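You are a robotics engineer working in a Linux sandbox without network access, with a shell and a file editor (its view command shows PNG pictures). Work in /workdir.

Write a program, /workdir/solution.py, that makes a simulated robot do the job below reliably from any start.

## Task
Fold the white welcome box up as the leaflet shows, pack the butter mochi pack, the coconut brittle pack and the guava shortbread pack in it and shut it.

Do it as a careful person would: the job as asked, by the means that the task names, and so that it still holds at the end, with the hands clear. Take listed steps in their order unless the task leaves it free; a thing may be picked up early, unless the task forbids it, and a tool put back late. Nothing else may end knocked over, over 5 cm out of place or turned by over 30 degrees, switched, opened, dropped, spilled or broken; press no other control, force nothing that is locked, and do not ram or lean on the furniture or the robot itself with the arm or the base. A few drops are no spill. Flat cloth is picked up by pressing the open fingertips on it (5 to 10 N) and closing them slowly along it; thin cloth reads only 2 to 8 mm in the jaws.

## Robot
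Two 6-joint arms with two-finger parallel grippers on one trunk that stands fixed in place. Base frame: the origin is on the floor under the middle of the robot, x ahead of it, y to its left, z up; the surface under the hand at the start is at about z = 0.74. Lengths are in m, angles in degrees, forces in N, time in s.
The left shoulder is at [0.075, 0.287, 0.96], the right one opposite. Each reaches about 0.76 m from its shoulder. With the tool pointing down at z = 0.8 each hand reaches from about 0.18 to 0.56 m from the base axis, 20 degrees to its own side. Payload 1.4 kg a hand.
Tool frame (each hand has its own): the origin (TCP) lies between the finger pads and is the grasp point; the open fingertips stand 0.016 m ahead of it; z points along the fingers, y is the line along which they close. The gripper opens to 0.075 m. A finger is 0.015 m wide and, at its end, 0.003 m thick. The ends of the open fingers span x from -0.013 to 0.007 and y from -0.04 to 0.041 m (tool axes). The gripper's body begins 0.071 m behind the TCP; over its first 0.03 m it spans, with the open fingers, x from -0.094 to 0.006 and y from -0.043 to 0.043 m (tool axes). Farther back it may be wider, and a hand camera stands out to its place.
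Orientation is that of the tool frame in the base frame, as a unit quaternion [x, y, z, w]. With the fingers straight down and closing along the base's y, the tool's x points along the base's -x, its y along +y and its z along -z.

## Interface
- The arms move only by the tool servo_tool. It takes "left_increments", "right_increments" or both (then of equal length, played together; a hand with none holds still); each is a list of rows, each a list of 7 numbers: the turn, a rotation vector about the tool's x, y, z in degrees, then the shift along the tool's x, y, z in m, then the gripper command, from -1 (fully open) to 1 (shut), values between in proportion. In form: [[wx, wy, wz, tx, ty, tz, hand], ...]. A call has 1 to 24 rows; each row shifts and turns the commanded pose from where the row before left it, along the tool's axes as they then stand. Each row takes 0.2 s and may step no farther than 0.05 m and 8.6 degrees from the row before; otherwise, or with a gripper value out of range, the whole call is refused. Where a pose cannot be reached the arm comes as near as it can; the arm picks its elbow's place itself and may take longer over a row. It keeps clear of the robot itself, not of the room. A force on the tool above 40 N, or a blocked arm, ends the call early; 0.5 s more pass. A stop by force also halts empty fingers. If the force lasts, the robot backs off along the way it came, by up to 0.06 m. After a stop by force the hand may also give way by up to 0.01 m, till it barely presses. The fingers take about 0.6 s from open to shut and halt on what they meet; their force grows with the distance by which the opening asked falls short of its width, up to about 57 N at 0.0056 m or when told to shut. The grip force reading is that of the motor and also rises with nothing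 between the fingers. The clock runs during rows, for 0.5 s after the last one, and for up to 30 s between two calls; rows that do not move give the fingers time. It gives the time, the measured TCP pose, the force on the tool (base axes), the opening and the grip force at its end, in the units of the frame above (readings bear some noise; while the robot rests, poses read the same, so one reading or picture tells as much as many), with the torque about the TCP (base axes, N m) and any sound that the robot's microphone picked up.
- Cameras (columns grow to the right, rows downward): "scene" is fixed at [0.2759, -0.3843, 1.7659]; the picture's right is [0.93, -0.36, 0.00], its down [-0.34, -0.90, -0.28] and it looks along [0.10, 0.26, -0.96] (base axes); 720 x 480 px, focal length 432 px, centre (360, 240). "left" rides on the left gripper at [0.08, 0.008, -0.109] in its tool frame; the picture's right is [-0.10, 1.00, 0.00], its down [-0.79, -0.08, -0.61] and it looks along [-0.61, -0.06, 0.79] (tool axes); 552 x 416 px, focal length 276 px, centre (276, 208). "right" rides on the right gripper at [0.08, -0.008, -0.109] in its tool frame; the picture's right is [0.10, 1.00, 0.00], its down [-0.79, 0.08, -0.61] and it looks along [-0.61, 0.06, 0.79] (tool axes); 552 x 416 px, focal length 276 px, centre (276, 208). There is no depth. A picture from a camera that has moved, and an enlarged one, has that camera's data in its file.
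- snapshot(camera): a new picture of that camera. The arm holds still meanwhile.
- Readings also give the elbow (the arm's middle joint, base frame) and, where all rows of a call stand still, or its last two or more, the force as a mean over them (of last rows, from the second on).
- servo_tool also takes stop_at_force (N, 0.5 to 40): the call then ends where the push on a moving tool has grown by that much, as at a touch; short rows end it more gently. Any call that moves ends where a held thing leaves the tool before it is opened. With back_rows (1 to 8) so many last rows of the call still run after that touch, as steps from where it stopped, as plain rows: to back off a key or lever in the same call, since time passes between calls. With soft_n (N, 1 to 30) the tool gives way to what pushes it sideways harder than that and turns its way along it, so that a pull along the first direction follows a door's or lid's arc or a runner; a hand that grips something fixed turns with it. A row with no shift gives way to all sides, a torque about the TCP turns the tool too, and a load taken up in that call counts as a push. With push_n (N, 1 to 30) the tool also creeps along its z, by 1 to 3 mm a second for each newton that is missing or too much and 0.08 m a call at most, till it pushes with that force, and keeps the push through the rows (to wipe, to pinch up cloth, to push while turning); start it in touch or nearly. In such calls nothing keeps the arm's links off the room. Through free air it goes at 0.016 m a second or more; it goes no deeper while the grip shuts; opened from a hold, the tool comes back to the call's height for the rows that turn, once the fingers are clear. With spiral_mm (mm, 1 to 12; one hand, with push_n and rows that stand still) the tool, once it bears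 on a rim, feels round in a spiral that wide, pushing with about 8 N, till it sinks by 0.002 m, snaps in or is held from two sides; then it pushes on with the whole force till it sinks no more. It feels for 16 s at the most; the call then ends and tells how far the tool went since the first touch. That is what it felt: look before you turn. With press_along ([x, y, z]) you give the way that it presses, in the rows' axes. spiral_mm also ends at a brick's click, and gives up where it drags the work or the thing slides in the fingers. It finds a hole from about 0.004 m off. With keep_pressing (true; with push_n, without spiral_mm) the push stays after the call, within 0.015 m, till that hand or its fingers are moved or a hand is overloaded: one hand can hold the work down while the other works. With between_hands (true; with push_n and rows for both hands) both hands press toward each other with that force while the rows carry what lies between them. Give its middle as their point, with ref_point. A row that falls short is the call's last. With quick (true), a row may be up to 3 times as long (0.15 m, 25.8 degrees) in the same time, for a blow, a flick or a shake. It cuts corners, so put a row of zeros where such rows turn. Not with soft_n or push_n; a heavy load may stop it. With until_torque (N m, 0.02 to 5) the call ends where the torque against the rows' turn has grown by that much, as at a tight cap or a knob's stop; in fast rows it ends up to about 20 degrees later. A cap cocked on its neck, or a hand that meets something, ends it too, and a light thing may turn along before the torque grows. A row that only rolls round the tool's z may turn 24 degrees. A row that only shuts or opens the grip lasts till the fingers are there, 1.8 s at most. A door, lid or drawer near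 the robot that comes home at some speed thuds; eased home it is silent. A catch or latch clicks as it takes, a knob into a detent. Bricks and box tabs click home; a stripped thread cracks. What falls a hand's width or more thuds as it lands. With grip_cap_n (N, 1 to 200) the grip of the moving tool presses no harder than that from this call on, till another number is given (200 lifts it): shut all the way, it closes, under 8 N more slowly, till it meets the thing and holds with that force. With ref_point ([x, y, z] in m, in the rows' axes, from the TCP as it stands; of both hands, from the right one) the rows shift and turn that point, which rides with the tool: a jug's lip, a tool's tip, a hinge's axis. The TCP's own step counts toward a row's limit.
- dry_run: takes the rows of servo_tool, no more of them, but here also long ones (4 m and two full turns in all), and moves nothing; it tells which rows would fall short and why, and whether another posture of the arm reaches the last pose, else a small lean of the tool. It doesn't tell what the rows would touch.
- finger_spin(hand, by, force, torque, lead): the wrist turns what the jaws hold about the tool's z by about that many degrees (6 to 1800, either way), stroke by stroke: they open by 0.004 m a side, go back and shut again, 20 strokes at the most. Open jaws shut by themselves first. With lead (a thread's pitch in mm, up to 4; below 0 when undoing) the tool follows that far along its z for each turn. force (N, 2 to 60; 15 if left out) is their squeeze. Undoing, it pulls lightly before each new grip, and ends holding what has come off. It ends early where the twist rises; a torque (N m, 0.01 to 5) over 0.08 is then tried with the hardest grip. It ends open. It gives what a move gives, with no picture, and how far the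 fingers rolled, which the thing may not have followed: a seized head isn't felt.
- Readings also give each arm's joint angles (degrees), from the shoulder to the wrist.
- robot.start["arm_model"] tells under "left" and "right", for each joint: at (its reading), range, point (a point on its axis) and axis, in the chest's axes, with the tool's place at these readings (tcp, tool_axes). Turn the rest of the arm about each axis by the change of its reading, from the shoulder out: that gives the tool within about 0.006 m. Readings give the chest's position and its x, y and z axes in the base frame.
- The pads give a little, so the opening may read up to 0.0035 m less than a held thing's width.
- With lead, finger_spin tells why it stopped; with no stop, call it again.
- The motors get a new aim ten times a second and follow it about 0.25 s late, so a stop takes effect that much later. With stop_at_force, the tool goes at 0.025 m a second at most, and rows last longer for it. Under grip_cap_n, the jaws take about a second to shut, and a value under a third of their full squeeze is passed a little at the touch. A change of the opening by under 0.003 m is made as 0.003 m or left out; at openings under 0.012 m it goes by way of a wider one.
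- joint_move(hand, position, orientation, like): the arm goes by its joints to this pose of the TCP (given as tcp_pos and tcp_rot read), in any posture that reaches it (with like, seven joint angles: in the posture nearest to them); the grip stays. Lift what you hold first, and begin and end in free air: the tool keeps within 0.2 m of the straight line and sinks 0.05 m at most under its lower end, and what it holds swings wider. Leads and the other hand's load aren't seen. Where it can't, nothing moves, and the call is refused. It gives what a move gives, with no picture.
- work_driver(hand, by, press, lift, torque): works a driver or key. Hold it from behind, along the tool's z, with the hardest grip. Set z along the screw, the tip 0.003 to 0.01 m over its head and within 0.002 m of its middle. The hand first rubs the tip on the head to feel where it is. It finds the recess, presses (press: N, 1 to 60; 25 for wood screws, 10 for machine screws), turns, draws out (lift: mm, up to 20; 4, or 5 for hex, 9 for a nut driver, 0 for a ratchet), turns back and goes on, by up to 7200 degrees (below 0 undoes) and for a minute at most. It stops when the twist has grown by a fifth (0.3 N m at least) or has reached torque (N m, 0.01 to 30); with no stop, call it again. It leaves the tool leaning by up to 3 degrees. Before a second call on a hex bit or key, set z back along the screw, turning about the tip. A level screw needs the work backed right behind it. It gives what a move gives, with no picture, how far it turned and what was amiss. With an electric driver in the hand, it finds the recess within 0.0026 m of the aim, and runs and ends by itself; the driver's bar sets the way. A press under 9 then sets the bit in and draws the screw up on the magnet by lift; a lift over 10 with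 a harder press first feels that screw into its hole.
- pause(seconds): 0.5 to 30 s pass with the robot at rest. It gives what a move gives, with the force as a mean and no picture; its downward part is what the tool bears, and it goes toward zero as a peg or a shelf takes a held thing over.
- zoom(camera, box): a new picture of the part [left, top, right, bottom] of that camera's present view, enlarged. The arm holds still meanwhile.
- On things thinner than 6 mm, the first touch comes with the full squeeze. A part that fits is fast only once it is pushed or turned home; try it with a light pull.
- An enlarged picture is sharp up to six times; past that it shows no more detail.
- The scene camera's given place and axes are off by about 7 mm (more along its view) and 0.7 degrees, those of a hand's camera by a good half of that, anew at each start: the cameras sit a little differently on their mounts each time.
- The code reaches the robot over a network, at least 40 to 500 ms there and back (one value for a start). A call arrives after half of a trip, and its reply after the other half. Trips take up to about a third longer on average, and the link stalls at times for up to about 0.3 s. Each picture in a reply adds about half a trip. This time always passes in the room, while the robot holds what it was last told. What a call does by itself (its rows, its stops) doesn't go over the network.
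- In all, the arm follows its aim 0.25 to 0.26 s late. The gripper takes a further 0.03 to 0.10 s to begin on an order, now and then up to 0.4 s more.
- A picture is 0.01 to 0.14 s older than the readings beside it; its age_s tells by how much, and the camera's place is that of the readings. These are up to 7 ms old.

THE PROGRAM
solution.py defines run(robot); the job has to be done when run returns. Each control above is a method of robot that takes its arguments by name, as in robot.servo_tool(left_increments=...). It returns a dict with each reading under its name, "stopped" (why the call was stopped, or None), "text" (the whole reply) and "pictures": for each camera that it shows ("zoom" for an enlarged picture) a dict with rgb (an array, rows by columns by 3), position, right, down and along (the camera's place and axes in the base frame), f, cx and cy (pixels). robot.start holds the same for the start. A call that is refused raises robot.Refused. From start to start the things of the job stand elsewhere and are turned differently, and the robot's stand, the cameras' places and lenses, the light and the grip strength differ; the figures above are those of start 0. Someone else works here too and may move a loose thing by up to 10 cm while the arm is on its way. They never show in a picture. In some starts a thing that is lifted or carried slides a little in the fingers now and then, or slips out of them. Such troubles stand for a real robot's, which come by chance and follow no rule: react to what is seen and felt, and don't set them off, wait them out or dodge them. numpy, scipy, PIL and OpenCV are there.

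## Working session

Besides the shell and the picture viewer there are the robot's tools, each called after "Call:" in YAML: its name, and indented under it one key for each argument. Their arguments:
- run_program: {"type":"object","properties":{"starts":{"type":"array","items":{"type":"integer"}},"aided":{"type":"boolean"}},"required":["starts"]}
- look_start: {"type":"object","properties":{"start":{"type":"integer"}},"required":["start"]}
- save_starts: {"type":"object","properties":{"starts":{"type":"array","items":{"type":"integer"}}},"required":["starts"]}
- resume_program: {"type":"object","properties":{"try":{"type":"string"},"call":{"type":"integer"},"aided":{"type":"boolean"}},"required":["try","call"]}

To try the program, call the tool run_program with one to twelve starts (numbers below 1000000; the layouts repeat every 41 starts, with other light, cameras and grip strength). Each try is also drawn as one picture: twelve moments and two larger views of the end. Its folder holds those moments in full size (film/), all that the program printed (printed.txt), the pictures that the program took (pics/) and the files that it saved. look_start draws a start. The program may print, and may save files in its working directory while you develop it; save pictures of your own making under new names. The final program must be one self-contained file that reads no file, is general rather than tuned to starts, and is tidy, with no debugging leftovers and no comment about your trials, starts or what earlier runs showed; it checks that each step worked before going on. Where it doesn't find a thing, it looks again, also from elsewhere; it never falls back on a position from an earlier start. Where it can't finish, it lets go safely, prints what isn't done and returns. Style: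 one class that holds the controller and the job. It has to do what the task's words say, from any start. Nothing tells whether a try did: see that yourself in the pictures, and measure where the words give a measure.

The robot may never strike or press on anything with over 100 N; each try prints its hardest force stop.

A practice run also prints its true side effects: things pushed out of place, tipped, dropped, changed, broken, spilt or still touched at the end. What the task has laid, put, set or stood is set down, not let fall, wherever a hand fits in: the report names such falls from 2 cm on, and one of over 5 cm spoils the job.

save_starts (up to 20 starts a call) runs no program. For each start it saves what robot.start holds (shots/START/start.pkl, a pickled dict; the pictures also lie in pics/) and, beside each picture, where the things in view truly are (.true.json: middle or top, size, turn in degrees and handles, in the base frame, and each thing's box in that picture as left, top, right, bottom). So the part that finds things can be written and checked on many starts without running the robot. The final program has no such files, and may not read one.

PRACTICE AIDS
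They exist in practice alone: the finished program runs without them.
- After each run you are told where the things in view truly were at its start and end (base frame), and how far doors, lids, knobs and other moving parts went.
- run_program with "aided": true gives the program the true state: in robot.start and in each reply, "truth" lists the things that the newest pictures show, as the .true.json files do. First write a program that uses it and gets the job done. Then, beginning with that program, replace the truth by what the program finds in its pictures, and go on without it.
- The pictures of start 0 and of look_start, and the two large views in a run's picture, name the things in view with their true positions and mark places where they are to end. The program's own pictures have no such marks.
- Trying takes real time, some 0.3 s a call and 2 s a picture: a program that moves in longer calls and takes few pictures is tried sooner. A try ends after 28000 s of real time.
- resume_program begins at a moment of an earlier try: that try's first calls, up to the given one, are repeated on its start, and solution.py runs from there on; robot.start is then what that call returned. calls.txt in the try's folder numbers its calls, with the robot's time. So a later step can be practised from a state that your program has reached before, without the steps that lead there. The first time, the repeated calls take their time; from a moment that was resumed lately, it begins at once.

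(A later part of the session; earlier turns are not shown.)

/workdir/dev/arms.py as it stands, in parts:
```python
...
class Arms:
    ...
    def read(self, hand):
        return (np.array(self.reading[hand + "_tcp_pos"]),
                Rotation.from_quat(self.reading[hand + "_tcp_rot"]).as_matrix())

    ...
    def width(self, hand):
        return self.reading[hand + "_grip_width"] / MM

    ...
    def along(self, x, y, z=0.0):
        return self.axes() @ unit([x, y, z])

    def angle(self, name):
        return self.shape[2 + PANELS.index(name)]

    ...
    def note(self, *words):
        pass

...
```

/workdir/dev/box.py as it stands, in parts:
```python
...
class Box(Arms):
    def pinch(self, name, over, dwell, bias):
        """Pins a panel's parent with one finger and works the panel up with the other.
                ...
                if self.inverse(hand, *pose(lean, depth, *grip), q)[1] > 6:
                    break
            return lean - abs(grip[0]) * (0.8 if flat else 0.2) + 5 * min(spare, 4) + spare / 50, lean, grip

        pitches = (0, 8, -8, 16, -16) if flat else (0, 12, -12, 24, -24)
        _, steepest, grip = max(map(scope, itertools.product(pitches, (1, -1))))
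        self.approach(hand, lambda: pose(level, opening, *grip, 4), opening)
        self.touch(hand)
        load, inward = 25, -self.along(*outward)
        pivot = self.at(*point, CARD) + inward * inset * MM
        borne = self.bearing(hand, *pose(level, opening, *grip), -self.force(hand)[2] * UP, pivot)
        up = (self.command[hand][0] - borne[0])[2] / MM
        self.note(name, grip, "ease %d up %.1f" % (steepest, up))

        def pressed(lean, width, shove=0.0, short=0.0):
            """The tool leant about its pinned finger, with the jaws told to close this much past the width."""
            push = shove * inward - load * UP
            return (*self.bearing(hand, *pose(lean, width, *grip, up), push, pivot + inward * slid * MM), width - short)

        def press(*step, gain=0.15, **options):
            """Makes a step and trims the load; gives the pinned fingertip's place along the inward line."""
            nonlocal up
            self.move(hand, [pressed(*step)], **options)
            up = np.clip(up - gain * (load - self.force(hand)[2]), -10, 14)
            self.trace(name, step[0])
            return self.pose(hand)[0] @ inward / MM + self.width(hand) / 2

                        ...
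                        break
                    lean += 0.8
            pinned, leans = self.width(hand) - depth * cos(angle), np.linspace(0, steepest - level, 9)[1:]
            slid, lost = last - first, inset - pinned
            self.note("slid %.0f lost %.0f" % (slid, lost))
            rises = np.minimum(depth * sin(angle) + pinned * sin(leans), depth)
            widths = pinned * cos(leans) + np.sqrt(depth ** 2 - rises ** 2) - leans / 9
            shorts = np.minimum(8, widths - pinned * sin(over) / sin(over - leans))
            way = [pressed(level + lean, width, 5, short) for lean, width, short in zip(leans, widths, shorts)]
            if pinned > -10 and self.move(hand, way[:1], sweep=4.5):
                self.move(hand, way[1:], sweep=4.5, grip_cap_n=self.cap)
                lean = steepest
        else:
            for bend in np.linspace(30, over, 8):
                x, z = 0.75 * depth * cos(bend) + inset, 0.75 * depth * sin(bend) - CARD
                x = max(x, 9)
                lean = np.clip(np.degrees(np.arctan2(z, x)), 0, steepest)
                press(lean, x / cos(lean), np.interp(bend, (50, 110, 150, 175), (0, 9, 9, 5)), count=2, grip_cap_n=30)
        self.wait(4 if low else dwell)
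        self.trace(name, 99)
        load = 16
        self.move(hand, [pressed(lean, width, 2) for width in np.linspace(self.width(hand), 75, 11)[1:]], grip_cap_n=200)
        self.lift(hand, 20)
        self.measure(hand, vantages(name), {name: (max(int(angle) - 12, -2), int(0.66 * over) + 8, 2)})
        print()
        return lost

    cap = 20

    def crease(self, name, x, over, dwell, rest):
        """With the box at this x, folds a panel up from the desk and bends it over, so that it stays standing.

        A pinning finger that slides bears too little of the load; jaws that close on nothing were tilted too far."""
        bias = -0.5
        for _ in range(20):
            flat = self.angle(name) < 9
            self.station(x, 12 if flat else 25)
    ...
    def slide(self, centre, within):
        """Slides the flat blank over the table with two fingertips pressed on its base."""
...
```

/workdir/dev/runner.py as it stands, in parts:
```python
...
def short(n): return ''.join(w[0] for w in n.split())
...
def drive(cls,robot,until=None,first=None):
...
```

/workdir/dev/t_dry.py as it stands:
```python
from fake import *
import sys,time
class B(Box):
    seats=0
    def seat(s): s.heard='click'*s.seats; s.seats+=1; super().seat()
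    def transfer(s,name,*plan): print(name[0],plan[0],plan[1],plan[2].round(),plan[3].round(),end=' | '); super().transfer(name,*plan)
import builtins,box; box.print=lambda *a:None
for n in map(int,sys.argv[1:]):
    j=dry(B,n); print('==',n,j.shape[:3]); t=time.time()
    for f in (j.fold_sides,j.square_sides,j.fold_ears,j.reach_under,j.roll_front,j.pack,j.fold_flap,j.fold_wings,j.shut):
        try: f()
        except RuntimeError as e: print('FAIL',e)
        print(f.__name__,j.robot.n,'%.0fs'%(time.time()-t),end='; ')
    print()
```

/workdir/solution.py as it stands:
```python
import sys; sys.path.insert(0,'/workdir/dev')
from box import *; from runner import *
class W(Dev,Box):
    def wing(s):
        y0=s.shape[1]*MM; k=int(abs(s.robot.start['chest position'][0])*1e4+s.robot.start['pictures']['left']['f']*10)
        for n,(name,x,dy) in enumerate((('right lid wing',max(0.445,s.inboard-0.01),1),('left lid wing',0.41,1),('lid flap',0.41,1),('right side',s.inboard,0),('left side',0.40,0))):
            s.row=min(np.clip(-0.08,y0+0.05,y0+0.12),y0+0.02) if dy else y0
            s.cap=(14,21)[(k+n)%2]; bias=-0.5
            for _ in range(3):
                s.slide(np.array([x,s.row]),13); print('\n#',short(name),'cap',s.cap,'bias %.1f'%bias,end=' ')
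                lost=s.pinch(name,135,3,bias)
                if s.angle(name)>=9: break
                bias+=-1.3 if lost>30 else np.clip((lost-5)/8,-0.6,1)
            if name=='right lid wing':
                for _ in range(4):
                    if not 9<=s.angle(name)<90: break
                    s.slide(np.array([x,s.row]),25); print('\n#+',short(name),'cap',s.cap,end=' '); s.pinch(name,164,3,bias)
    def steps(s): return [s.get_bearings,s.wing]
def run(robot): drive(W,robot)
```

```bash
cd /workdir; cat dev/exp_near.py; cat runs/113_start32/log.txt | cut -c1-700 | head -40
```

```text
import sys; sys.path.insert(0,'/workdir/dev')
from box import *; from runner import *
class W(Dev,Box):
    probing=None
    def pinch(s,name,*a):
        s.name=name; s.ref=None; print('\n##',name,a[2],s.shape[:3],end=' '); super().pinch(name,*a)
    def touch(s,hand):
        if getattr(s,'name',None): s.probing=True; s.line('air'); s.probing=None
        super().touch(hand)
        if getattr(s,'name',None): s.probing=True; s.line('touch')
    def slide(s,*a): s.name=None; s.probing=None; super().slide(*a)
    def lift(s,*a): s.probing=None; super().lift(*a)
    def trace(s,*a): pass
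    def line(s,tag=''):
        hand='right'; _,point,outward,depth=CREASES[s.name]; inward=-s.along(*outward); t=s.truepose()
        now=t[:2]+turn(UP,t[2])[:2,:2]@point
        if s.ref is None: s.ref=now
        moved=(now-s.ref)@inward[:2]; o=s.at(*point,0)
        p,rot=s.pose(hand); ts=sorted((((p+rot@[0,k*s.width(hand)/2*MM,TIP]-o)@inward/MM-moved,(p+rot@[0,k*s.width(hand)/2*MM,TIP]-o)[2]/MM) for k in (-1,1)))
        lean=lambda r:np.degrees(np.arctan2(-r[:,2]@inward,-r[2,2])); c=s.command[hand]; F=s.force(hand)
        print('\n %5s a%3.0f w%4.1f in(%5.1f %4.1f) out(%5.1f %4.1f) lean %5.1f cmd %+4.1f lag(%4.1f %4.1f) F(%3.0f %3.0f) g%2.0f box%+3.0f'%(tag,s.true(s.name),s.width(hand),*ts[1],ts[0][0]+depth,ts[0][1],lean(rot),lean(c[1])-lean(rot),(c[0]+c[1][:,2]*TIP-p-rot[:,2]*TIP)@inward/MM,(c[0]+c[1][:,2]*TIP-p-rot[:,2]*TIP)[2]/MM,F@inward,F[2],s.reading['right_grip_force'],moved),end='')
    def move(s,hand,way,**k):
        if s.probing and len(way)==8:
            for w in way:
                ok=super().move(hand,[w],**k); s.line('lean')
                if not ok: return ok
            return ok
        ok=super().move(hand,way,**k)
        if s.probing: s.line()
        return ok
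    def wing(s):
        y0=s.shape[1]*MM
        for name,x,dy in (('right side',min(s.inboard,0.46),0),('right lid wing',max(0.445,min(s.inboard-0.01,0.46)),1),('left lid wing',0.41,1)):
            s.row=np.clip(-0.08,y0+0.05,y0+0.12) if dy else y0
            if dy: s.row=min(s.row,y0+0.03)
            s.slide(np.array([x,s.row]),13)
            for bias in (-0.8,0.2) if name[0]=='r' else (-0.8,):
                s.pinch(name,164,3,bias)
    def steps(s): return [s.get_bearings,s.wing]
def run(robot): drive(W,robot)
   blank [ 375.  -225.5  170.8] 0.7884285380836495; 0.93 0.93 0.91 0.89  >>12 right : row 10 (row 10: the arm would meet the robot's body; short by 0.009 m and 5.0 degrees)
0.93 0.93 0.93 0.93 0.92 0.94 0.90 0.91 0.91 0.91 0.94 0.93    blank [ 374.9 -225.5  170.8] 0.7881764263984545; 
== get_bearings [48] t127 [0.372, -0.23] 171.0  
 Lr89(-9,-11,-2);   T1,1,2,1,2,1,2,4,8,8,14; <53,5,1> Lr88(-9,-11,-1);
## right side -0.8 [ 415.8 -236.4  170.9]  Lr88(-10,-13,-1);
   air a  0 w71.1 in( 15.5  6.3) out( -8.0  2.8) lean  -2.8 cmd -0.4 lag( 3.0 -0.4) F( -0   2) g 0 box +0   T2,1,3,2,7,11; 
 touch a  0 w71.1 in( 14.5  2.1) out( -9.0 -1.2) lean  -2.7 cmd -0.6 lag( 3.9 -2.3) F( -2  11) g 0 box +0   right side (0, -1) ease 4.4 up 1.5; 
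       a  0 w70.5 in(  8.5  0.6) out(-14.5 -2.2) lean  -2.2 cmd +4.2 lag(-18.0 -5.8) F(  4  21) g 0 box +0
       a  0 w70.5 in(  8.5  0.3) out(-14.5 -2.5) lean  -2.2 cmd +4.2 lag(-18.0 -6.8) F(  5  25) g 0 box +0
       a  0 w60.9 in(  0.9 -1.0) out(-12.5 -2.6) lean  -1.5 cmd +3.4 lag(-13.0 -6.2) F(  1  22) g 2 box -1
       a  0 w52.8 in(  1.5 -0.8) out( -3.8 -2.3) lean  -1.6 cmd +3.2 lag(-10.5 -6.7) F( -4  23) g 0 box -2
       a  1 w51.6 in(  1.8 -1.3) out( -2.3 -2.0) lean  -0.8 cmd +2.1 lag(-6.1 -6.8) F( -3  28) g10 box -2
       a  1 w51.6 in(  2.8 -0.9) out( -1.3 -1.7) lean  -0.8 cmd +2.0 lag(-6.4 -6.7) F( -5  27) g 9 box -2
  lean a  6 w49.9 in(  4.7  1.0) out(  2.4  3.8) lean   3.3 cmd -3.1 lag(15.6 -7.0) F( -3  17) g 9 box -2
  lean a 11 w48.4 in(  4.0  1.0) out(  3.5  7.3) lean   7.6 cmd -4.5 lag(22.5 -8.1) F( -5  18) g 9 box -2
  lean a  0 w40.9 in(  2.3  1.1) out(  9.7  9.1) lean  11.3 cmd -5.3 lag(26.6 -9.1) F( -3  15) g 0 box -1
  lean a  0 w40.9 in(  2.3  0.9) out( 10.5 12.1) lean  15.8 cmd -6.9 lag(33.5 -11.5) F( -9  15) g 0 box -1
  lean a  0 w40.9 in(  2.1  0.6) out( 11.0 14.3) lean  19.6 cmd -7.8 lag(39.5 -14.3) F( -7  16) g 0 box +0
  lean a  0 w40.6 in(  2.4  0.8) out( 12.7 17.2) lean  23.9 cmd -9.1 lag(45.4 -18.5) F( -9  17) g 0 box +0
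  lean a  0 w40.6 in(  4.1  0.6) out( 15.8 19.7) lean  28.1 cmd -10.3 lag(49.3 -23.0) F( -9  14) g 0 box +0
  lean a  0 w36.8 in(  4.4  0.9) out( 20.6 20.2) lean  31.7 cmd -10.8 lag(48.5 -27.6) F( -0  14) g 0 box +4
       a  0 w74.2 in(  3.3  1.4) out(-11.3 41.9) lean  33.1 cmd -6.7 lag(28.8 -18.5) F(  4  12) g 0 box +4<3,0,1> Lr87(-7,-14,-2); Lr85(-7,-14,-2); M rs=0-0;

## right side 0.2 [ 420.7 -239.1  170.7]  Lr88(-9,-14,-2);
   air a  0 w71.1 in( 13.8  6.6) out( -9.7  4.2) lean  -1.9 cmd -0.4 lag( 3.9 -1.3) F( -2   3) g 0 box +0   T3,2,-0,-0,5,10; 
 touch a  0 w70.8 in( 13.3  1.2) out(-10.0 -1.1) lean  -1.9 cmd -0.3 lag( 4.3 -2.0) F( -1  10) g 0 box +0   right side (0, -1) ease 4.4 up 0.4; 
       a  0 w70.5 in(  7.3 -0.4) out(-15.7 -2.1) lean  -1.4 cmd +4.2 lag(-15.8 -5.8) F(  6  21) g 0 box +0
       a  0 w70.5 in(  7.3 -0.6) out(-15.7 -2.4) lean  -1.4 cmd +4.1 lag(-15.9 -6.7) F(  5  24) g 0 box +0
       a  0 w61.5 in(  6.5 -1.2) out( -7.5 -2.6) lean  -1.3 cmd +3.9 lag(-15.3 -6.6) F( -2  25) g 1 box -3
       a  1 w57.4 in(  7.2 -1.1) out( -2.7 -2.1) lean  -1.0 cmd +3.3 lag(-12.3 -6.9) F( -4  26) g15 box -3
       a  1 w57.4 in(  7.4 -1.0) out( -2.5 -1.6) lean  -0.6 cmd +2.8 lag(-9.8 -7.1) F( -4  26) g15 box -3
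  lean a  6 w57.4 in( 10.4 -1.1) out(  0.6  1.6) lean   2.6 cmd -1.6 lag(12.0 -5.5) F( -8  29) g15 box -3
  lean a 12 w57.1 in( 11.3 -0.2) out(  2.1  6.7) lean   7.0 cmd -3.1 lag(17.8 -7.7) F( -7  28) g13 box -3
  lean a 17 w56.8 in( 11.7 -0.2) out(  3.4 10.8) lean  11.1 cmd -4.4 lag(24.2 -9.8) F( -7  26) g11 box -3
  lean a 22 w56.3 in( 12.3 -0.1) out(  5.6 15.0) lean  15.5 cmd -6.1 lag(30.1 -12.8) F( -7  25) g 9 box -3
  lean a  7 w45.2 in(  7.1  0.3) out( 12.0 15.5) lean  19.6 cmd -7.3 lag(35.6 -14.9) F( -4  20) g 0 box -2
  lean a  7 w45.2 in(  7.3  0.2) out( 13.4 18.4) lean  23.8 cmd -8.6 lag(41.7 -18.7) F( -6  20) g 0 box -2
  lean a  7 w44.9 in(  7.8  0.1) out( 15.6 21.0) lean  27.8 cmd -9.7 lag(46.7 -23.2) F( -7  19) g 0 box -2
  lean a  7 w44.9 in(  8.5  0.4) out( 18.0 24.3) lean  32.1 cmd -11.1 lag(51.0 -29.0) F( -9  18) g 0 box -2
       a  7 w73.9 in(  7.9  1.4) out( -6.4 41.9) lean  33.2 cmd -6.8 lag(29.0 -19.4) F(  3  11) g 0 box -1 Lr87(-7,-14,-2); Lr84(-7,-14,-2); M rs=7+1;
```

```bash
cd /workdir/dev; cat t_flat.py; cat t_flat2.py; python t_flat.py 112 2>&1 | tail -30; sed -n 1,75p eyes.py; cat t_edge.py t_desk.py
```

```text
import re,sys,glob,numpy as np
rows=[]
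for d in sorted(sum((glob.glob('/workdir/runs/%s_start*'%r) for r in sys.argv[1:]),[])):
    try: t=open(d+'/log.txt').read()
    except: continue
    pos=None
    for m in re.finditer(r'\[(0\.\d+), (-?0\.\d+)\] (-?[\d.]+)|<(-?\d+),(-?\d+),(-?\d+)>|(right side|left side|lid flap|left lid wing|right lid wing) \((-?\d+), (-?\d+)\) ease (\S+) up (\S+);(?=(.*?) M \w+=(-?\d+))',t,flags=re.S):
        if m[1]: pos=np.array([float(m[1])*1e3,float(m[2])*1e3,float(m[3])])
        elif m[4]: pos=pos+[int(m[4]),int(m[5]),(int(m[6])+180)%360-180] if pos is not None else None
        elif pos is not None:
            body=m[12]; st=re.findall(r'(-?\d+):(-?\d+)/w(\d+)/F(-?\d+)',body)
            if not st: continue
            pt={'right side':(86,0),'left side':(-86,0),'lid flap':(0,312),'left lid wing':(-82,225),'right lid wing':(82,225)}[m[7]]
            a=np.radians(pos[2]); p=pos[:2]+np.array([[np.cos(a),-np.sin(a)],[np.sin(a),np.cos(a)]])@pt
            rows.append(dict(run=d.split('/')[-1],name=''.join(w[0] for w in m[7].split()),side=int(m[9]),up=float(m[11]),r=np.hypot(p[0]-75,p[1]+287),p=p,a0=int(st[0][1]),F0=int(st[0][3]),flat=int(st[0][0])<0 or int(st[0][2])<73,w=int(st[-2][2]),a=int(st[-1][1]),F=int(st[-1][3]),rest=int(m[13]),stop=bool(re.search('stopped.*force',body)),text=body))
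if __name__=='__main__':
  for n in ('rs','ls','lf','llw','rlw'):
    R=[r for r in rows if r['name']==n]
    for lo,hi in ((0,230),(230,260),(260,290),(290,320),(320,380),(380,700)):
      for side in (1,-1):
        S=[r for r in R if lo<=r['r']<hi and r['side']==side]; Fl=[r for r in S if r['flat']]
        if S: print(n,lo,hi,'side',side,'n',len(S),'stops',sum(r['stop'] for r in S),'flat',len(Fl),'held',sum(r['a']>25 for r in Fl),'gain>6',sum(r['rest']-r['a0']>6 for r in Fl),'F0<18',sum(r['F0']<18 for r in S),'up %.1f'%np.mean([r['up'] for r in S]))
import sys; sys.argv=['',*sys.argv[1:]]
from t_flat import *
import re
for run in sorted({r['run'] for r in rows}):
    t=open('/workdir/runs/%s/log.txt'%run).read(); m=re.search(r'\[(0\.\d+), (-?0\.\d+)\] (-?[\d.]+)',t)
    o=run[:3]+'/'+run[9:]+' x%s '%m[1][2:]
    for n in ('rs','rlw'):
        R=[r for r in rows if r['run']==run and r['name']==n]
        if R: o+=' | %s (%d,%d) up %.0f F0 %s'%(n,*R[0]['p'],np.mean([r['up'] for r in R]),','.join(str(r['F0']) for r in R[:4]))+' flat:'+','.join('w%d>%d/%d'%(r['w'],r['a'],r['F']) for r in R if r['flat'])[:45]
    print(o)
rs 260 290 side -1 n 14 stops 0 flat 7 held 1 gain>6 3 F0<18 2 up 0.4
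rs 290 320 side -1 n 23 stops 1 flat 11 held 0 gain>6 3 F0<18 1 up 3.6
rs 320 380 side 1 n 2 stops 0 flat 0 held 0 gain>6 0 F0<18 1 up 3.0
rs 320 380 side -1 n 22 stops 0 flat 11 held 2 gain>6 4 F0<18 0 up 4.7
ls 380 700 side 1 n 29 stops 2 flat 9 held 0 gain>6 9 F0<18 0 up 3.0
ls 380 700 side -1 n 1 stops 0 flat 1 held 0 gain>6 1 F0<18 0 up -3.0
lf 320 380 side 1 n 17 stops 0 flat 8 held 7 gain>6 8 F0<18 0 up 1.9
lf 380 700 side 1 n 2 stops 0 flat 1 held 1 gain>6 1 F0<18 0 up 0.0
llw 320 380 side 1 n 2 stops 1 flat 0 held 0 gain>6 0 F0<18 0 up -1.6
llw 320 380 side -1 n 1 stops 1 flat 0 held 0 gain>6 0 F0<18 0 up -1.4
llw 380 700 side 1 n 11 stops 5 flat 2 held 0 gain>6 2 F0<18 0 up 6.7
llw 380 700 side -1 n 19 stops 1 flat 9 held 4 gain>6 8 F0<18 0 up 1.8
rlw 230 260 side 1 n 1 stops 0 flat 0 held 0 gain>6 0 F0<18 1 up 3.0
rlw 230 260 side -1 n 2 stops 0 flat 0 held 0 gain>6 0 F0<18 2 up 6.0
rlw 260 290 side 1 n 9 stops 0 flat 4 held 2 gain>6 3 F0<18 8 up 5.0
rlw 260 290 side -1 n 8 stops 0 flat 2 held 0 gain>6 0 F0<18 6 up 5.1
rlw 290 320 side 1 n 21 stops 0 flat 6 held 0 gain>6 2 F0<18 5 up 3.8
rlw 290 320 side -1 n 16 stops 0 flat 13 held 0 gain>6 1 F0<18 14 up 6.6
rlw 320 380 side 1 n 11 stops 0 flat 9 held 0 gain>6 1 F0<18 0 up 7.2
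rlw 320 380 side -1 n 3 stops 0 flat 0 held 0 gain>6 0 F0<18 1 up 2.6
"""Fold the welcome box, pack the three packs in it and shut it."""
import itertools

import cv2
import numpy as np
from scipy.optimize import least_squares
from scipy.spatial.transform import Rotation

HANDS = ("left", "right")
UP = np.array([0.0, 0.0, 1.0])
MM = 0.001
TABLE = 0.74
CARD = 3.0                       # thickness of the card, mm
TIP = 0.016                      # the fingertips stand this far ahead of the TCP
JOINTS = [0, 1, 3, 4, 5, 6]      # the readings that belong to real joints
STIFFNESS = np.array([350.0, 400.0, 300.0, 20.0, 22.0, 20.0])   # N m per radian

# Creases of the blank in its own frame (mm; y from the front wall to the lid):
# parent panel, a point on the crease, direction to the free edge, depth of the panel.
CREASES = {
    "right side": ("base", (86.5, 0), (1, 0), 47.5),
    "left side": ("base", (-86.5, 0), (-1, 0), 47.5),
    "right front ear": ("right side", (110, -88.3), (0, -1), 60),
    "left front ear": ("left side", (-110, -88.3), (0, -1), 60),
    "right back ear": ("right side", (110, 88.3), (0, 1), 55),
    "left back ear": ("left side", (-110, 88.3), (0, 1), 55),
    "front wall": ("base", (0, -91.5), (0, -1), 48.2),
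    "wall top": ("front wall", (0, -139.7), (0, -1), 6.7),
    "inner wall": ("wall top", (0, -146.4), (0, -1), 46),
    "back wall": ("base", (0, 91.5), (0, 1), 48.1),
    "lid": ("back wall", (0, 139.6), (0, 1), 172.7),
    "right lid wing": ("lid", (82.2, 225), (1, 0), 39.4),
    "left lid wing": ("lid", (-82.2, 225), (-1, 0), 39.4),
    "lid flap": ("lid", (0, 312.3), (0, 1), 39.4),
}
PANELS = ["base", *CREASES]

# Corners of the panels and of the slots on the blank's right half; the left half mirrors them.
CORNERS = {
    "base": [(86.5, -91.5), (86.5, 91.5)],
    "side": [(86.5, -88.3), (134, -88.3), (134, 88.3), (86.5, 88.3)],
    "front ear": [(89.5, -88.3), (89.5, -148.2), (122, -148.2), (131.8, -128.5), (131.8, -88.3)],
    "back ear": [(89.5, 88.3), (131.8, 88.3), (131.8, 123.5), (122, 143.2), (89.5, 143.2)],
    "front wall": [(86.5, -139.7), (86.5, -91.5)],
    "wall top": [(83.7, -146.4), (83.7, -139.7)],
    "inner wall": [(30.5, -192.5), (30.5, -195.5), (64.5, -195.5), (64.5, -192.5), (80.7, -192.5), (83.7, -146.4)],
    "back wall": [(86.5, 91.5), (86.5, 139.6)],
    "lid": [(82.2, 139.6), (82.2, 312.3)],
    "lid wing": [(82.2, 145.5), (90.5, 148), (99.5, 155.2), (109.5, 167.7), (121.6, 190), (121.6, 290), (82.2, 305)],
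    "lid flap": [(77, 312.3), (65.7, 351.8)],
    "slot": [(28.8, -87.7), (28.8, -82.7), (65.8, -82.7), (65.8, -87.7)],
}

# The packs: size (mm), tint (logarithm of red and of blue over green) and the share of that tint which still counts.
PACKS = {
    "butter mochi pack": ((44, 115, 22), (0.15, -0.66), 0.5),
    "coconut brittle pack": ((40, 115, 18), (-0.45, 0.05), 0.3),
    "guava shortbread pack": ((42, 115, 20), (0.43, 0.15), 0.5),
}


# -------------------------------------------------------------------- geometry

def unit(v):
    return np.asarray(v, float) / np.linalg.norm(v)


def spin(vector):
    """The rotation for a rotation vector in degrees."""
    return cv2.Rodrigues(np.radians(np.asarray(vector, float)))[0]


def spin_of(rot):
    return np.degrees(Rotation.from_matrix(rot).as_rotvec())

import sys,pickle,json,glob; sys.path.insert(0,'/workdir/dev')
from eyes import *
for s in range(20):
    st=pickle.load(open('/workdir/shots/%d/start.pkl'%s,'rb')); v=make_view(st['pictures']['scene'],False)
    T=json.load(open('/workdir/shots/%d/pics/000_scene.true.json'%s)); T=T if isinstance(T,list) else T.get('things',T)
    bx=[t['centre'][0] for t in T if t['name']=='white welcome box'][0]
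    print(s,desk_edge(v,bx*1000-80),end='; ')
from dbg import *
import sys
ims=[]
for r in sys.argv[1:]:
    p=loadpic('/workdir/runs/%s/pics/000_scene.png'%r); v=make_view(p,False)
    xs,ys=np.arange(760,120,-2.),np.arange(400,-700,-2.)
    P=np.stack(np.broadcast_arrays(xs[:,None],ys[None],740.),-1); at=pixels(v,P)
    im=sample(np.ascontiguousarray(p['rgb'][...,::-1]),at).copy()
    for x in (200,250,300,350):
        for y0 in range(0,im.shape[1],40): cv2.line(im,(y0,int((760-x)/2)),(y0+6,int((760-x)/2)),(0,255,0),1)
        cv2.putText(im,str(x),(2,int((760-x)/2)),0,0.4,(0,255,255),1)
    cv2.putText(im,r,(4,14),0,0.5,(0,255,255),1); ims.append(im[:,25:525])
cv2.imwrite('/workdir/pics/t.png',np.vstack([np.hstack(ims[i:i+3]) for i in range(0,len(ims),3)]))
```

```bash
cd /workdir/dev; python - <<'E'
s=open('box.py').read()
old=s[s.index("            way = [pressed(level + lean, width, 5, short)"):s.index("        else:\n            for bend in")]
new='''            for n, (more, width, short) in enumerate(zip(leans, widths, shorts) if pinned > -10 else []):
                lean = level + more
                press(lean, width, 5, short, grip_cap_n=self.caps[n])
                self.note("g%.0f" % self.reading["right_grip_force"])
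                if self.width(hand) < width - short + 1.5:
                    break
'''
s=s.replace(old,new).replace("        load, inward = 25, -self.along(*outward)","        load, inward = self.load, -self.along(*outward)").replace("    cap = 20\n","    caps, load = [15, 16] * 4, 25\n")
open('box.py','w').write(s)
E
cat > exp_near2.py <<'E'
import sys; sys.path.insert(0,'/workdir/dev')
from box import *; from runner import *
MODES=[(33,[15,16]*4),(25,[15,16]*4),(33,[15,16,17,18,19,20,21,22])]
class W(Dev,Box):
    def wing(s):
        y0=s.shape[1]*MM; k=int(abs(s.robot.start['chest position'][0])*1e4+s.robot.start['pictures']['left']['f']*10)
        for n,(name,x,dy) in enumerate((('right lid wing',max(0.445,s.inboard-0.01),1),('right side',s.inboard,0))):
            s.row=min(np.clip(-0.08,y0+0.05,y0+0.12),y0+0.02) if dy else y0
            for t in range(3):
                m=(k+n+t)%3; s.load,s.caps=MODES[m]
                s.slide(np.array([x,s.row]),13); print('\n#',short(name),'mode',m,end=' ')
                lost=s.pinch(name,135,3,-0.2)
                if s.angle(name)>=9: break
    def steps(s): return [s.get_bearings,s.wing]
def run(robot): drive(W,robot)
E
cp exp_near2.py ../solution.py; python t_dry.py 3 2>&1 | tail -3
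```

```text
== 3 [ 464. -207.  154.]
fold_sides 227 4s; square_sides 287 5s; fold_ears 366 7s; reach_under 387 7s; roll_front 514 9s; b right [0, 0, 0] [381.   3. 232.] [ 425. -212.  180.] | c left [12, 0, 0] [549. 100. 164.] [380. -97. 180.] | c right [0, 0, 0] [380. -97. 180.] [ 425. -263.  180.] | g left [24, 0, 0] [527.  26. 184.] [430. -97. 180.] | g right [0, 0, 0] [430. -97. 180.] [ 425. -306.  180.] | pack 617 16s; fold_flap 698 19s; fold_wings 895 24s; shut 1043 28s; 
```

Call:
run_program:
  starts: [36,32,22,25]
  aided: true

```text
start 36: the program ran to its end; ended at 467 s after 290 calls; force stops 6, the hardest at 41 N; side effects: none; picture: runs/115_start36/film.png
truly, at the start (base frame, m): white welcome box middle [0.381, -0.139, 0.741], turned -161.0 degrees; butter mochi pack middle [0.311, 0.163, 0.751], turned 85.0 degrees; white welcome box inside top [0.382, -0.141, 0.743], turned -161.0 degrees; coconut brittle pack middle [0.525, 0.12, 0.749], turned 156.0 degrees; guava shortbread pack middle [0.307, 0.078, 0.75], turned 114.0 degrees; white welcome box right front ear middle [0.238, -0.064, 0.741], turned to -0.0 degrees (shut 90.0, open 0.0); white welcome box inner wall middle [0.326, 0.022, 0.741], turned to 0.0 degrees (shut 90.0, open 0.0); white welcome box right side middle [0.277, -0.175, 0.741], turned to 0.0 degrees (shut 90.0, open 0.0); white welcome box wall top middle [0.335, -0.004, 0.741], turned to -0.0 degrees (shut 90.0, open 0.0); white welcome box front wall middle [0.344, -0.029, 0.741], turned to -0.0 degrees (shut 90.0, open 0.0); white welcome box left front ear middle [0.447, 0.008, 0.741], turned to -0.0 degrees (shut 90.0, open 0.0); white welcome box right back ear middle [0.314,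 -0.284, 0.741], turned to 0.0 degrees (shut 90.0, open 0.0); white welcome box back wall middle [0.419, -0.248, 0.741], turned to -0.0 degrees (shut 90.0, open 0.0); white welcome box left side middle [0.486, -0.103, 0.741], turned to 0.0 degrees (shut 90.0, open 0.0); white welcome box left back ear middle [0.523, -0.212, 0.741], turned to 0.0 degrees (shut 90.0, open 0.0); white welcome box leaflet middle [0.704, 0.026, 0.873], turned -90.0 degrees
truly, at the end (base frame, m): white welcome box middle [0.457, -0.124, 0.742], turned -174.0 degrees; butter mochi pack middle [0.311, 0.163, 0.751], turned 85.0 degrees; white welcome box inside top [0.457, -0.126, 0.743], turned -174.0 degrees; coconut brittle pack middle [0.549, 0.125, 0.749], turned 176.0 degrees; guava shortbread pack middle [0.307, 0.078, 0.75], turned 114.0 degrees; white welcome box back wall middle [0.469, -0.239, 0.742], turned to 0.0 degrees (shut 90.0, open 0.0); white welcome box left back ear middle [0.579, -0.227, 0.742], turned to 0.0 degrees (shut 90.0, open 0.0); white welcome box left side middle [0.567, -0.113, 0.742], turned to 0.1 degrees (shut 90.0, open 0.0); white welcome box right back ear middle [0.36, -0.25, 0.748], turned to 0.0 degrees (shut 90.0, open 0.0); white welcome box lid middle [0.481, -0.349, 0.741], turned to -0.0 degrees (shut 90.0, open 0.0); white welcome box right side middle [0.348, -0.135, 0.748], turned to 15.2 degrees (shut 90.0, open 0.0); white welcome box left lid wing middle [0.581, -0.342, 0.742], turned to 0.0 degrees (shut 90.0, open 0.0); white welcome box right lid wing middle [0.382, -0.363, 0.748], turned to 19.9 degrees (shut 90.0, open 0.0); white welcome box front wall middle [0.445, -0.009, 0.742], turned to 0.1 degrees (shut 90.0, open 0.0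); white welcome box left front ear middle [0.555, 0.004, 0.742], turned to 0.0 degrees (shut 90.0, open 0.0); white welcome box wall top middle [0.442, 0.018, 0.742], turned to 0.1 degrees (shut 90.0, open 0.0)
truly, parts that move: white welcome box right front ear turns from 90 (shut) to 0 (open) degrees: -0 at the start, -0 to 0.1 on the way, 0 at the end; white welcome box inner wall turns from 90 (shut) to 0 (open) degrees: 0 at the start, 0 to 0 on the way, 0 at the end; white welcome box right side turns from 90 (shut) to 0 (open) degrees: 0 at the start, 0 to 35.8 on the way, 15.2 at the end; white welcome box wall top turns from 90 (shut) to 0 (open) degrees: -0 at the start, -0 to 0.1 on the way, 0.1 at the end; white welcome box front wall turns from 90 (shut) to 0 (open) degrees: -0 at the start, -0 to 0.2 on the way, 0.1 at the end; white welcome box left front ear turns from 90 (shut) to 0 (open) degrees: -0 at the start, -0 to -0 on the way, 0 at the end; white welcome box right back ear turns from 90 (shut) to 0 (open) degrees: 0 at the start, 0 to 0 on the way, 0 at the end; white welcome box back wall turns from 90 (shut) to 0 (open) degrees: -0 at the start, -0.1 to -0 on the way, 0 at the end
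get_bearings@43 wing@290
 [290] t467 [0.457, -0.124] -174.0  rlw=20 rs=15

start 32: the program ran to its end; ended at 388 s after 251 calls; force stops 8, the hardest at 56 N; side effects: none; picture: runs/115_start32/film.png
truly, at the start (base frame, m): white welcome box middle [0.372, -0.23, 0.741], turned 171.0 degrees; butter mochi pack middle [0.335, 0.074, 0.751], turned 158.0 degrees; white welcome box inside top [0.372, -0.232, 0.743], turned 171.0 degrees; coconut brittle pack middle [0.538, 0.105, 0.749], turned -13.0 degrees; guava shortbread pack middle [0.438, 0.084, 0.75], turned -178.0 degrees; white welcome box right side middle [0.263, -0.213, 0.741], turned to 0.0 degrees (shut 90.0, open 0.0); white welcome box right front ear middle [0.281, -0.097, 0.741], turned to -0.0 degrees (shut 90.0, open 0.0); white welcome box front wall middle [0.39, -0.116, 0.741], turned to -0.0 degrees (shut 90.0, open 0.0); white welcome box wall top middle [0.395, -0.089, 0.741], turned to -0.0 degrees (shut 90.0, open 0.0); white welcome box inner wall middle [0.399, -0.062, 0.741], turned to 0.0 degrees (shut 90.0, open 0.0); white welcome box right back ear middle [0.245, -0.327, 0.741], turned to 0.0 degrees (shut 90.0, open 0.0); white welcome box back wall middle [0.354, -0.345, 0.741], turned to -0.0 degrees (shut 90.0, open 0.0); white welcome box left side middle [0.482, -0.248, 0.741], turned to 0.0 degrees (shut 90.0, open 0.0); white welcome box left front ear middle [0.5, -0.131, 0.741], turned to -0.0 degrees (shut 90.0, open 0.0); white welcome box left back ear middle [0.463, -0.361, 0.741], turned to 0.0 degrees (shut 90.0, open 0.0); white welcome box right lid wing middle [0.237, -0.441, 0.741], turned to 0.0 degrees (shut 90.0, open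 0.0)
truly, at the end (base frame, m): white welcome box middle [0.429, -0.227, 0.742], turned 175.0 degrees; butter mochi pack middle [0.335, 0.074, 0.751], turned 158.0 degrees; white welcome box inside top [0.429, -0.229, 0.743], turned 175.0 degrees; coconut brittle pack middle [0.538, 0.105, 0.749], turned -13.0 degrees; guava shortbread pack middle [0.438, 0.084, 0.75], turned -178.0 degrees; white welcome box back wall middle [0.418, -0.342, 0.742], turned to 0.0 degrees (shut 90.0, open 0.0); white welcome box left back ear middle [0.528, -0.352, 0.742], turned to 0.1 degrees (shut 90.0, open 0.0); white welcome box left side middle [0.539, -0.237, 0.742], turned to 0.0 degrees (shut 90.0, open 0.0); white welcome box right back ear middle [0.31, -0.332, 0.75], turned to 0.1 degrees (shut 90.0, open 0.0); white welcome box lid middle [0.408, -0.452, 0.741], turned to -0.0 degrees (shut 90.0, open 0.0); white welcome box right side middle [0.32, -0.217, 0.75], turned to 21.0 degrees (shut 90.0, open 0.0); white welcome box left lid wing middle [0.508, -0.465, 0.742], turned to 0.0 degrees (shut 90.0, open 0.0); white welcome box right lid wing middle [0.308, -0.446, 0.745], turned to 12.3 degrees (shut 90.0, open 0.0); white welcome box front wall middle [0.44, -0.112, 0.742], turned to 0.3 degrees (shut 90.0, open 0.0); white welcome box left front ear middle [0.55, -0.12, 0.742], turned to 0.0 degrees (shut 90.0, open 0.0); white welcome box wall top middle [0.442, -0.085, 0.742], turned to -0.0 degrees (shut 90.0, open 0.0)
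truly, parts that move: white welcome box right side turns from 90 (shut) to 0 (open) degrees: 0 at the start, 0 to 43.7 on the way, 21 at the end; white welcome box right front ear turns from 90 (shut) to 0 (open) degrees: -0 at the start, -0 to -0 on the way, 0 at the end; white welcome box front wall turns from 90 (shut) to 0 (open) degrees: -0 at the start, -0 to 0.4 on the way, 0.3 at the end; white welcome box wall top turns from 90 (shut) to 0 (open) degrees: -0 at the start, -0 to -0 on the way, -0 at the end; white welcome box inner wall turns from 90 (shut) to 0 (open) degrees: 0 at the start, 0 to 0 on the way, -0 at the end; white welcome box right back ear turns from 90 (shut) to 0 (open) degrees: 0 at the start, 0 to 0.1 on the way, 0.1 at the end; white welcome box back wall turns from 90 (shut) to 0 (open) degrees: -0 at the start, -0.1 to -0 on the way, 0 at the end; white welcome box left side turns from 90 (shut) to 0 (open) degrees: 0 at the start, 0 to 0 on the way, 0 at the end
get_bearings@48 wing@251
 [251] t388 [0.429, -0.227] 175.0  rlw=12 rs=21

start 22: the program ran to its end; ended at 343 s after 197 calls; force stops 9, the hardest at 57 N; side effects: none; picture: runs/115_start22/film.png
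truly, at the start (base frame, m): white welcome box middle [0.369, -0.179, 0.741], turned 158.0 degrees; butter mochi pack middle [0.285, 0.102, 0.751], turned 82.0 degrees; white welcome box inside top [0.368, -0.18, 0.743], turned 158.0 degrees; coconut brittle pack middle [0.504, 0.176, 0.749], turned -98.0 degrees; guava shortbread pack middle [0.516, 0.092, 0.75], turned -87.0 degrees; white welcome box right side middle [0.267, -0.136, 0.741], turned to 0.0 degrees (shut 90.0, open 0.0); white welcome box front wall middle [0.413, -0.072, 0.741], turned to -0.0 degrees (shut 90.0, open 0.0); white welcome box left side middle [0.471, -0.221, 0.741], turned to 0.0 degrees (shut 90.0, open 0.0); white welcome box back wall middle [0.325, -0.286, 0.741], turned to -0.0 degrees (shut 90.0, open 0.0); white welcome box wall top middle [0.424, -0.046, 0.741], turned to -0.0 degrees (shut 90.0, open 0.0); white welcome box right front ear middle [0.312, -0.028, 0.741], turned to -0.0 degrees (shut 90.0, open 0.0); white welcome box right back ear middle [0.223, -0.243, 0.741], turned to 0.0 degrees (shut 90.0, open 0.0); white welcome box left front ear middle [0.516, -0.112, 0.741], turned to -0.0 degrees (shut 90.0, open 0.0); white welcome box inner wall middle [0.434, -0.021, 0.741], turned to 0.0 degrees (shut 90.0, open 0.0); white welcome box left back ear middle [0.427, -0.327, 0.741], turned to 0.0 degrees (shut 90.0, open 0.0); white welcome box lid middle [0.283, -0.388, 0.741], turned to 0.0 degrees (shut 90.0, open 0.0)
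truly, at the end (base frame, m): white welcome box middle [0.45, -0.169, 0.742], turned 166.0 degrees; butter mochi pack middle [0.285, 0.102, 0.751], turned 82.0 degrees; white welcome box inside top [0.45, -0.17, 0.743], turned 166.0 degrees; coconut brittle pack middle [0.504, 0.176, 0.749], turned -98.0 degrees; guava shortbread pack middle [0.516, 0.092, 0.75], turned -87.0 degrees; white welcome box back wall middle [0.422, -0.281, 0.742], turned to 0.0 degrees (shut 90.0, open 0.0); white welcome box left back ear middle [0.529, -0.307, 0.742], turned to 0.1 degrees (shut 90.0, open 0.0); white welcome box left side middle [0.558, -0.196, 0.742], turned to 0.1 degrees (shut 90.0, open 0.0); white welcome box right back ear middle [0.315, -0.253, 0.746], turned to 0.1 degrees (shut 90.0, open 0.0); white welcome box lid middle [0.395, -0.388, 0.742], turned to -0.0 degrees (shut 90.0, open 0.0); white welcome box left lid wing middle [0.492, -0.416, 0.742], turned to 0.0 degrees (shut 90.0, open 0.0); white welcome box right side middle [0.343, -0.142, 0.746], turned to 10.5 degrees (shut 90.0, open 0.0); white welcome box right lid wing middle [0.297, -0.366, 0.744], turned to 8.9 degrees (shut 90.0, open 0.0); white welcome box front wall middle [0.479, -0.056, 0.742], turned to 0.1 degrees (shut 90.0, open 0.0); white welcome box left front ear middle [0.586, -0.082, 0.742], turned to 0.4 degrees (shut 90.0, open 0.0); bamboo torch leaflet middle [0.706, -0.396, 0.873], turned 90.0 degrees
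truly, parts that move: white welcome box right side turns from 90 (shut) to 0 (open) degrees: 0 at the start, 0 to 27.5 on the way, 10.5 at the end; white welcome box front wall turns from 90 (shut) to 0 (open) degrees: -0 at the start, -0 to 0.1 on the way, 0.1 at the end; white welcome box left side turns from 90 (shut) to 0 (open) degrees: 0 at the start, 0 to 0.1 on the way, 0.1 at the end; white welcome box back wall turns from 90 (shut) to 0 (open) degrees: -0 at the start, -0.1 to -0 on the way, 0 at the end; white welcome box wall top turns from 90 (shut) to 0 (open) degrees: -0 at the start, -0 to -0 on the way, -0 at the end; white welcome box right front ear turns from 90 (shut) to 0 (open) degrees: -0 at the start, -0 to -0 on the way, 0 at the end; white welcome box right back ear turns from 90 (shut) to 0 (open) degrees: 0 at the start, 0 to 0.1 on the way, 0.1 at the end; white welcome box left front ear turns from 90 (shut) to 0 (open) degrees: -0 at the start, -0 to 0.5 on the way, 0.4 at the end
get_bearings@53 wing@197
 [197] t343 [0.45, -0.169] 166.0  rlw=9 rs=10

start 25: the program ran to its end; ended at 442 s after 257 calls; force stops 1, the hardest at 40 N; side effects: none; picture: runs/115_start25/film.png
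truly, at the start (base frame, m): white welcome box middle [0.407, -0.158, 0.741], turned 168.0 degrees; butter mochi pack middle [0.466, 0.178, 0.751], turned 77.0 degrees; white welcome box inside top [0.407, -0.16, 0.743], turned 168.0 degrees; coconut brittle pack middle [0.356, 0.09, 0.749], turned -106.0 degrees; guava shortbread pack middle [0.542, 0.084, 0.75], turned -90.0 degrees; white welcome box right side middle [0.299, -0.136, 0.741], turned to 0.0 degrees (shut 90.0, open 0.0); white welcome box right front ear middle [0.323, -0.021, 0.741], turned to -0.0 degrees (shut 90.0, open 0.0); white welcome box front wall middle [0.431, -0.045, 0.741], turned to -0.0 degrees (shut 90.0, open 0.0); white welcome box wall top middle [0.437, -0.018, 0.741], turned to -0.0 degrees (shut 90.0, open 0.0); white welcome box right back ear middle [0.276, -0.249, 0.741], turned to 0.0 degrees (shut 90.0, open 0.0); white welcome box inner wall middle [0.442, 0.008, 0.741], turned to 0.0 degrees (shut 90.0, open 0.0); white welcome box back wall middle [0.384, -0.272, 0.741], turned to -0.0 degrees (shut 90.0, open 0.0); white welcome box left side middle [0.516, -0.181, 0.741], turned to 0.0 degrees (shut 90.0, open 0.0); white welcome box left front ear middle [0.54, -0.066, 0.741], turned to -0.0 degrees (shut 90.0, open 0.0); white welcome box left back ear middle [0.492, -0.294, 0.741], turned to 0.0 degrees (shut 90.0, open 0.0); white welcome box right lid wing middle [0.262, -0.362, 0.741], turned to 0.0 degrees (shut 90.0, open 0.0)
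truly, at the end (base frame, m): white welcome box middle [0.442, -0.154, 0.742], turned 172.0 degrees; butter mochi pack middle [0.466, 0.178, 0.751], turned 77.0 degrees; white welcome box inside top [0.441, -0.156, 0.743], turned 172.0 degrees; coconut brittle pack middle [0.357, 0.094, 0.749], turned -101.0 degrees; guava shortbread pack middle [0.542, 0.084, 0.75], turned -90.0 degrees; white welcome box back wall middle [0.425, -0.269, 0.742], turned to 0.0 degrees (shut 90.0, open 0.0); white welcome box left back ear middle [0.535, -0.284, 0.742], turned to 0.0 degrees (shut 90.0, open 0.0); white welcome box left side middle [0.551, -0.169, 0.742], turned to 0.0 degrees (shut 90.0, open 0.0); white welcome box right back ear middle [0.317, -0.253, 0.749], turned to 0.0 degrees (shut 90.0, open 0.0); white welcome box lid middle [0.41, -0.378, 0.742], turned to -0.0 degrees (shut 90.0, open 0.0); white welcome box left lid wing middle [0.509, -0.395, 0.742], turned to 0.0 degrees (shut 90.0, open 0.0); white welcome box right side middle [0.333, -0.139, 0.749], turned to 17.6 degrees (shut 90.0, open 0.0); white welcome box right lid wing middle [0.31, -0.367, 0.743], turned to 3.4 degrees (shut 90.0, open 0.0); white welcome box front wall middle [0.458, -0.039, 0.742], turned to 0.1 degrees (shut 90.0, open 0.0); white welcome box left front ear middle [0.567, -0.053, 0.742], turned to 0.0 degrees (shut 90.0, open 0.0); white welcome box wall top middle [0.461, -0.012, 0.742], turned to 0.1 degrees (shut 90.0, open 0.0)
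truly, parts that move: white welcome box right side turns from 90 (shut) to 0 (open) degrees: 0 at the start, 0 to 38 on the way, 17.6 at the end; white welcome box right front ear turns from 90 (shut) to 0 (open) degrees: -0 at the start, -0 to -0 on the way, 0 at the end; white welcome box front wall turns from 90 (shut) to 0 (open) degrees: -0 at the start, -0 to 0.2 on the way, 0.1 at the end; white welcome box wall top turns from 90 (shut) to 0 (open) degrees: -0 at the start, -0 to 0.1 on the way, 0.1 at the end; white welcome box right back ear turns from 90 (shut) to 0 (open) degrees: 0 at the start, 0 to 0.1 on the way, 0 at the end; white welcome box inner wall turns from 90 (shut) to 0 (open) degrees: 0 at the start, 0 to 0 on the way, 0 at the end; white welcome box back wall turns from 90 (shut) to 0 (open) degrees: -0 at the start, -0.1 to -0 on the way, 0 at the end; white welcome box left side turns from 90 (shut) to 0 (open) degrees: 0 at the start, 0 to 0.1 on the way, 0 at the end
get_bearings@43 wing@257
 [257] t442 [0.442, -0.154] 172.0  rlw=3 rs=18
```

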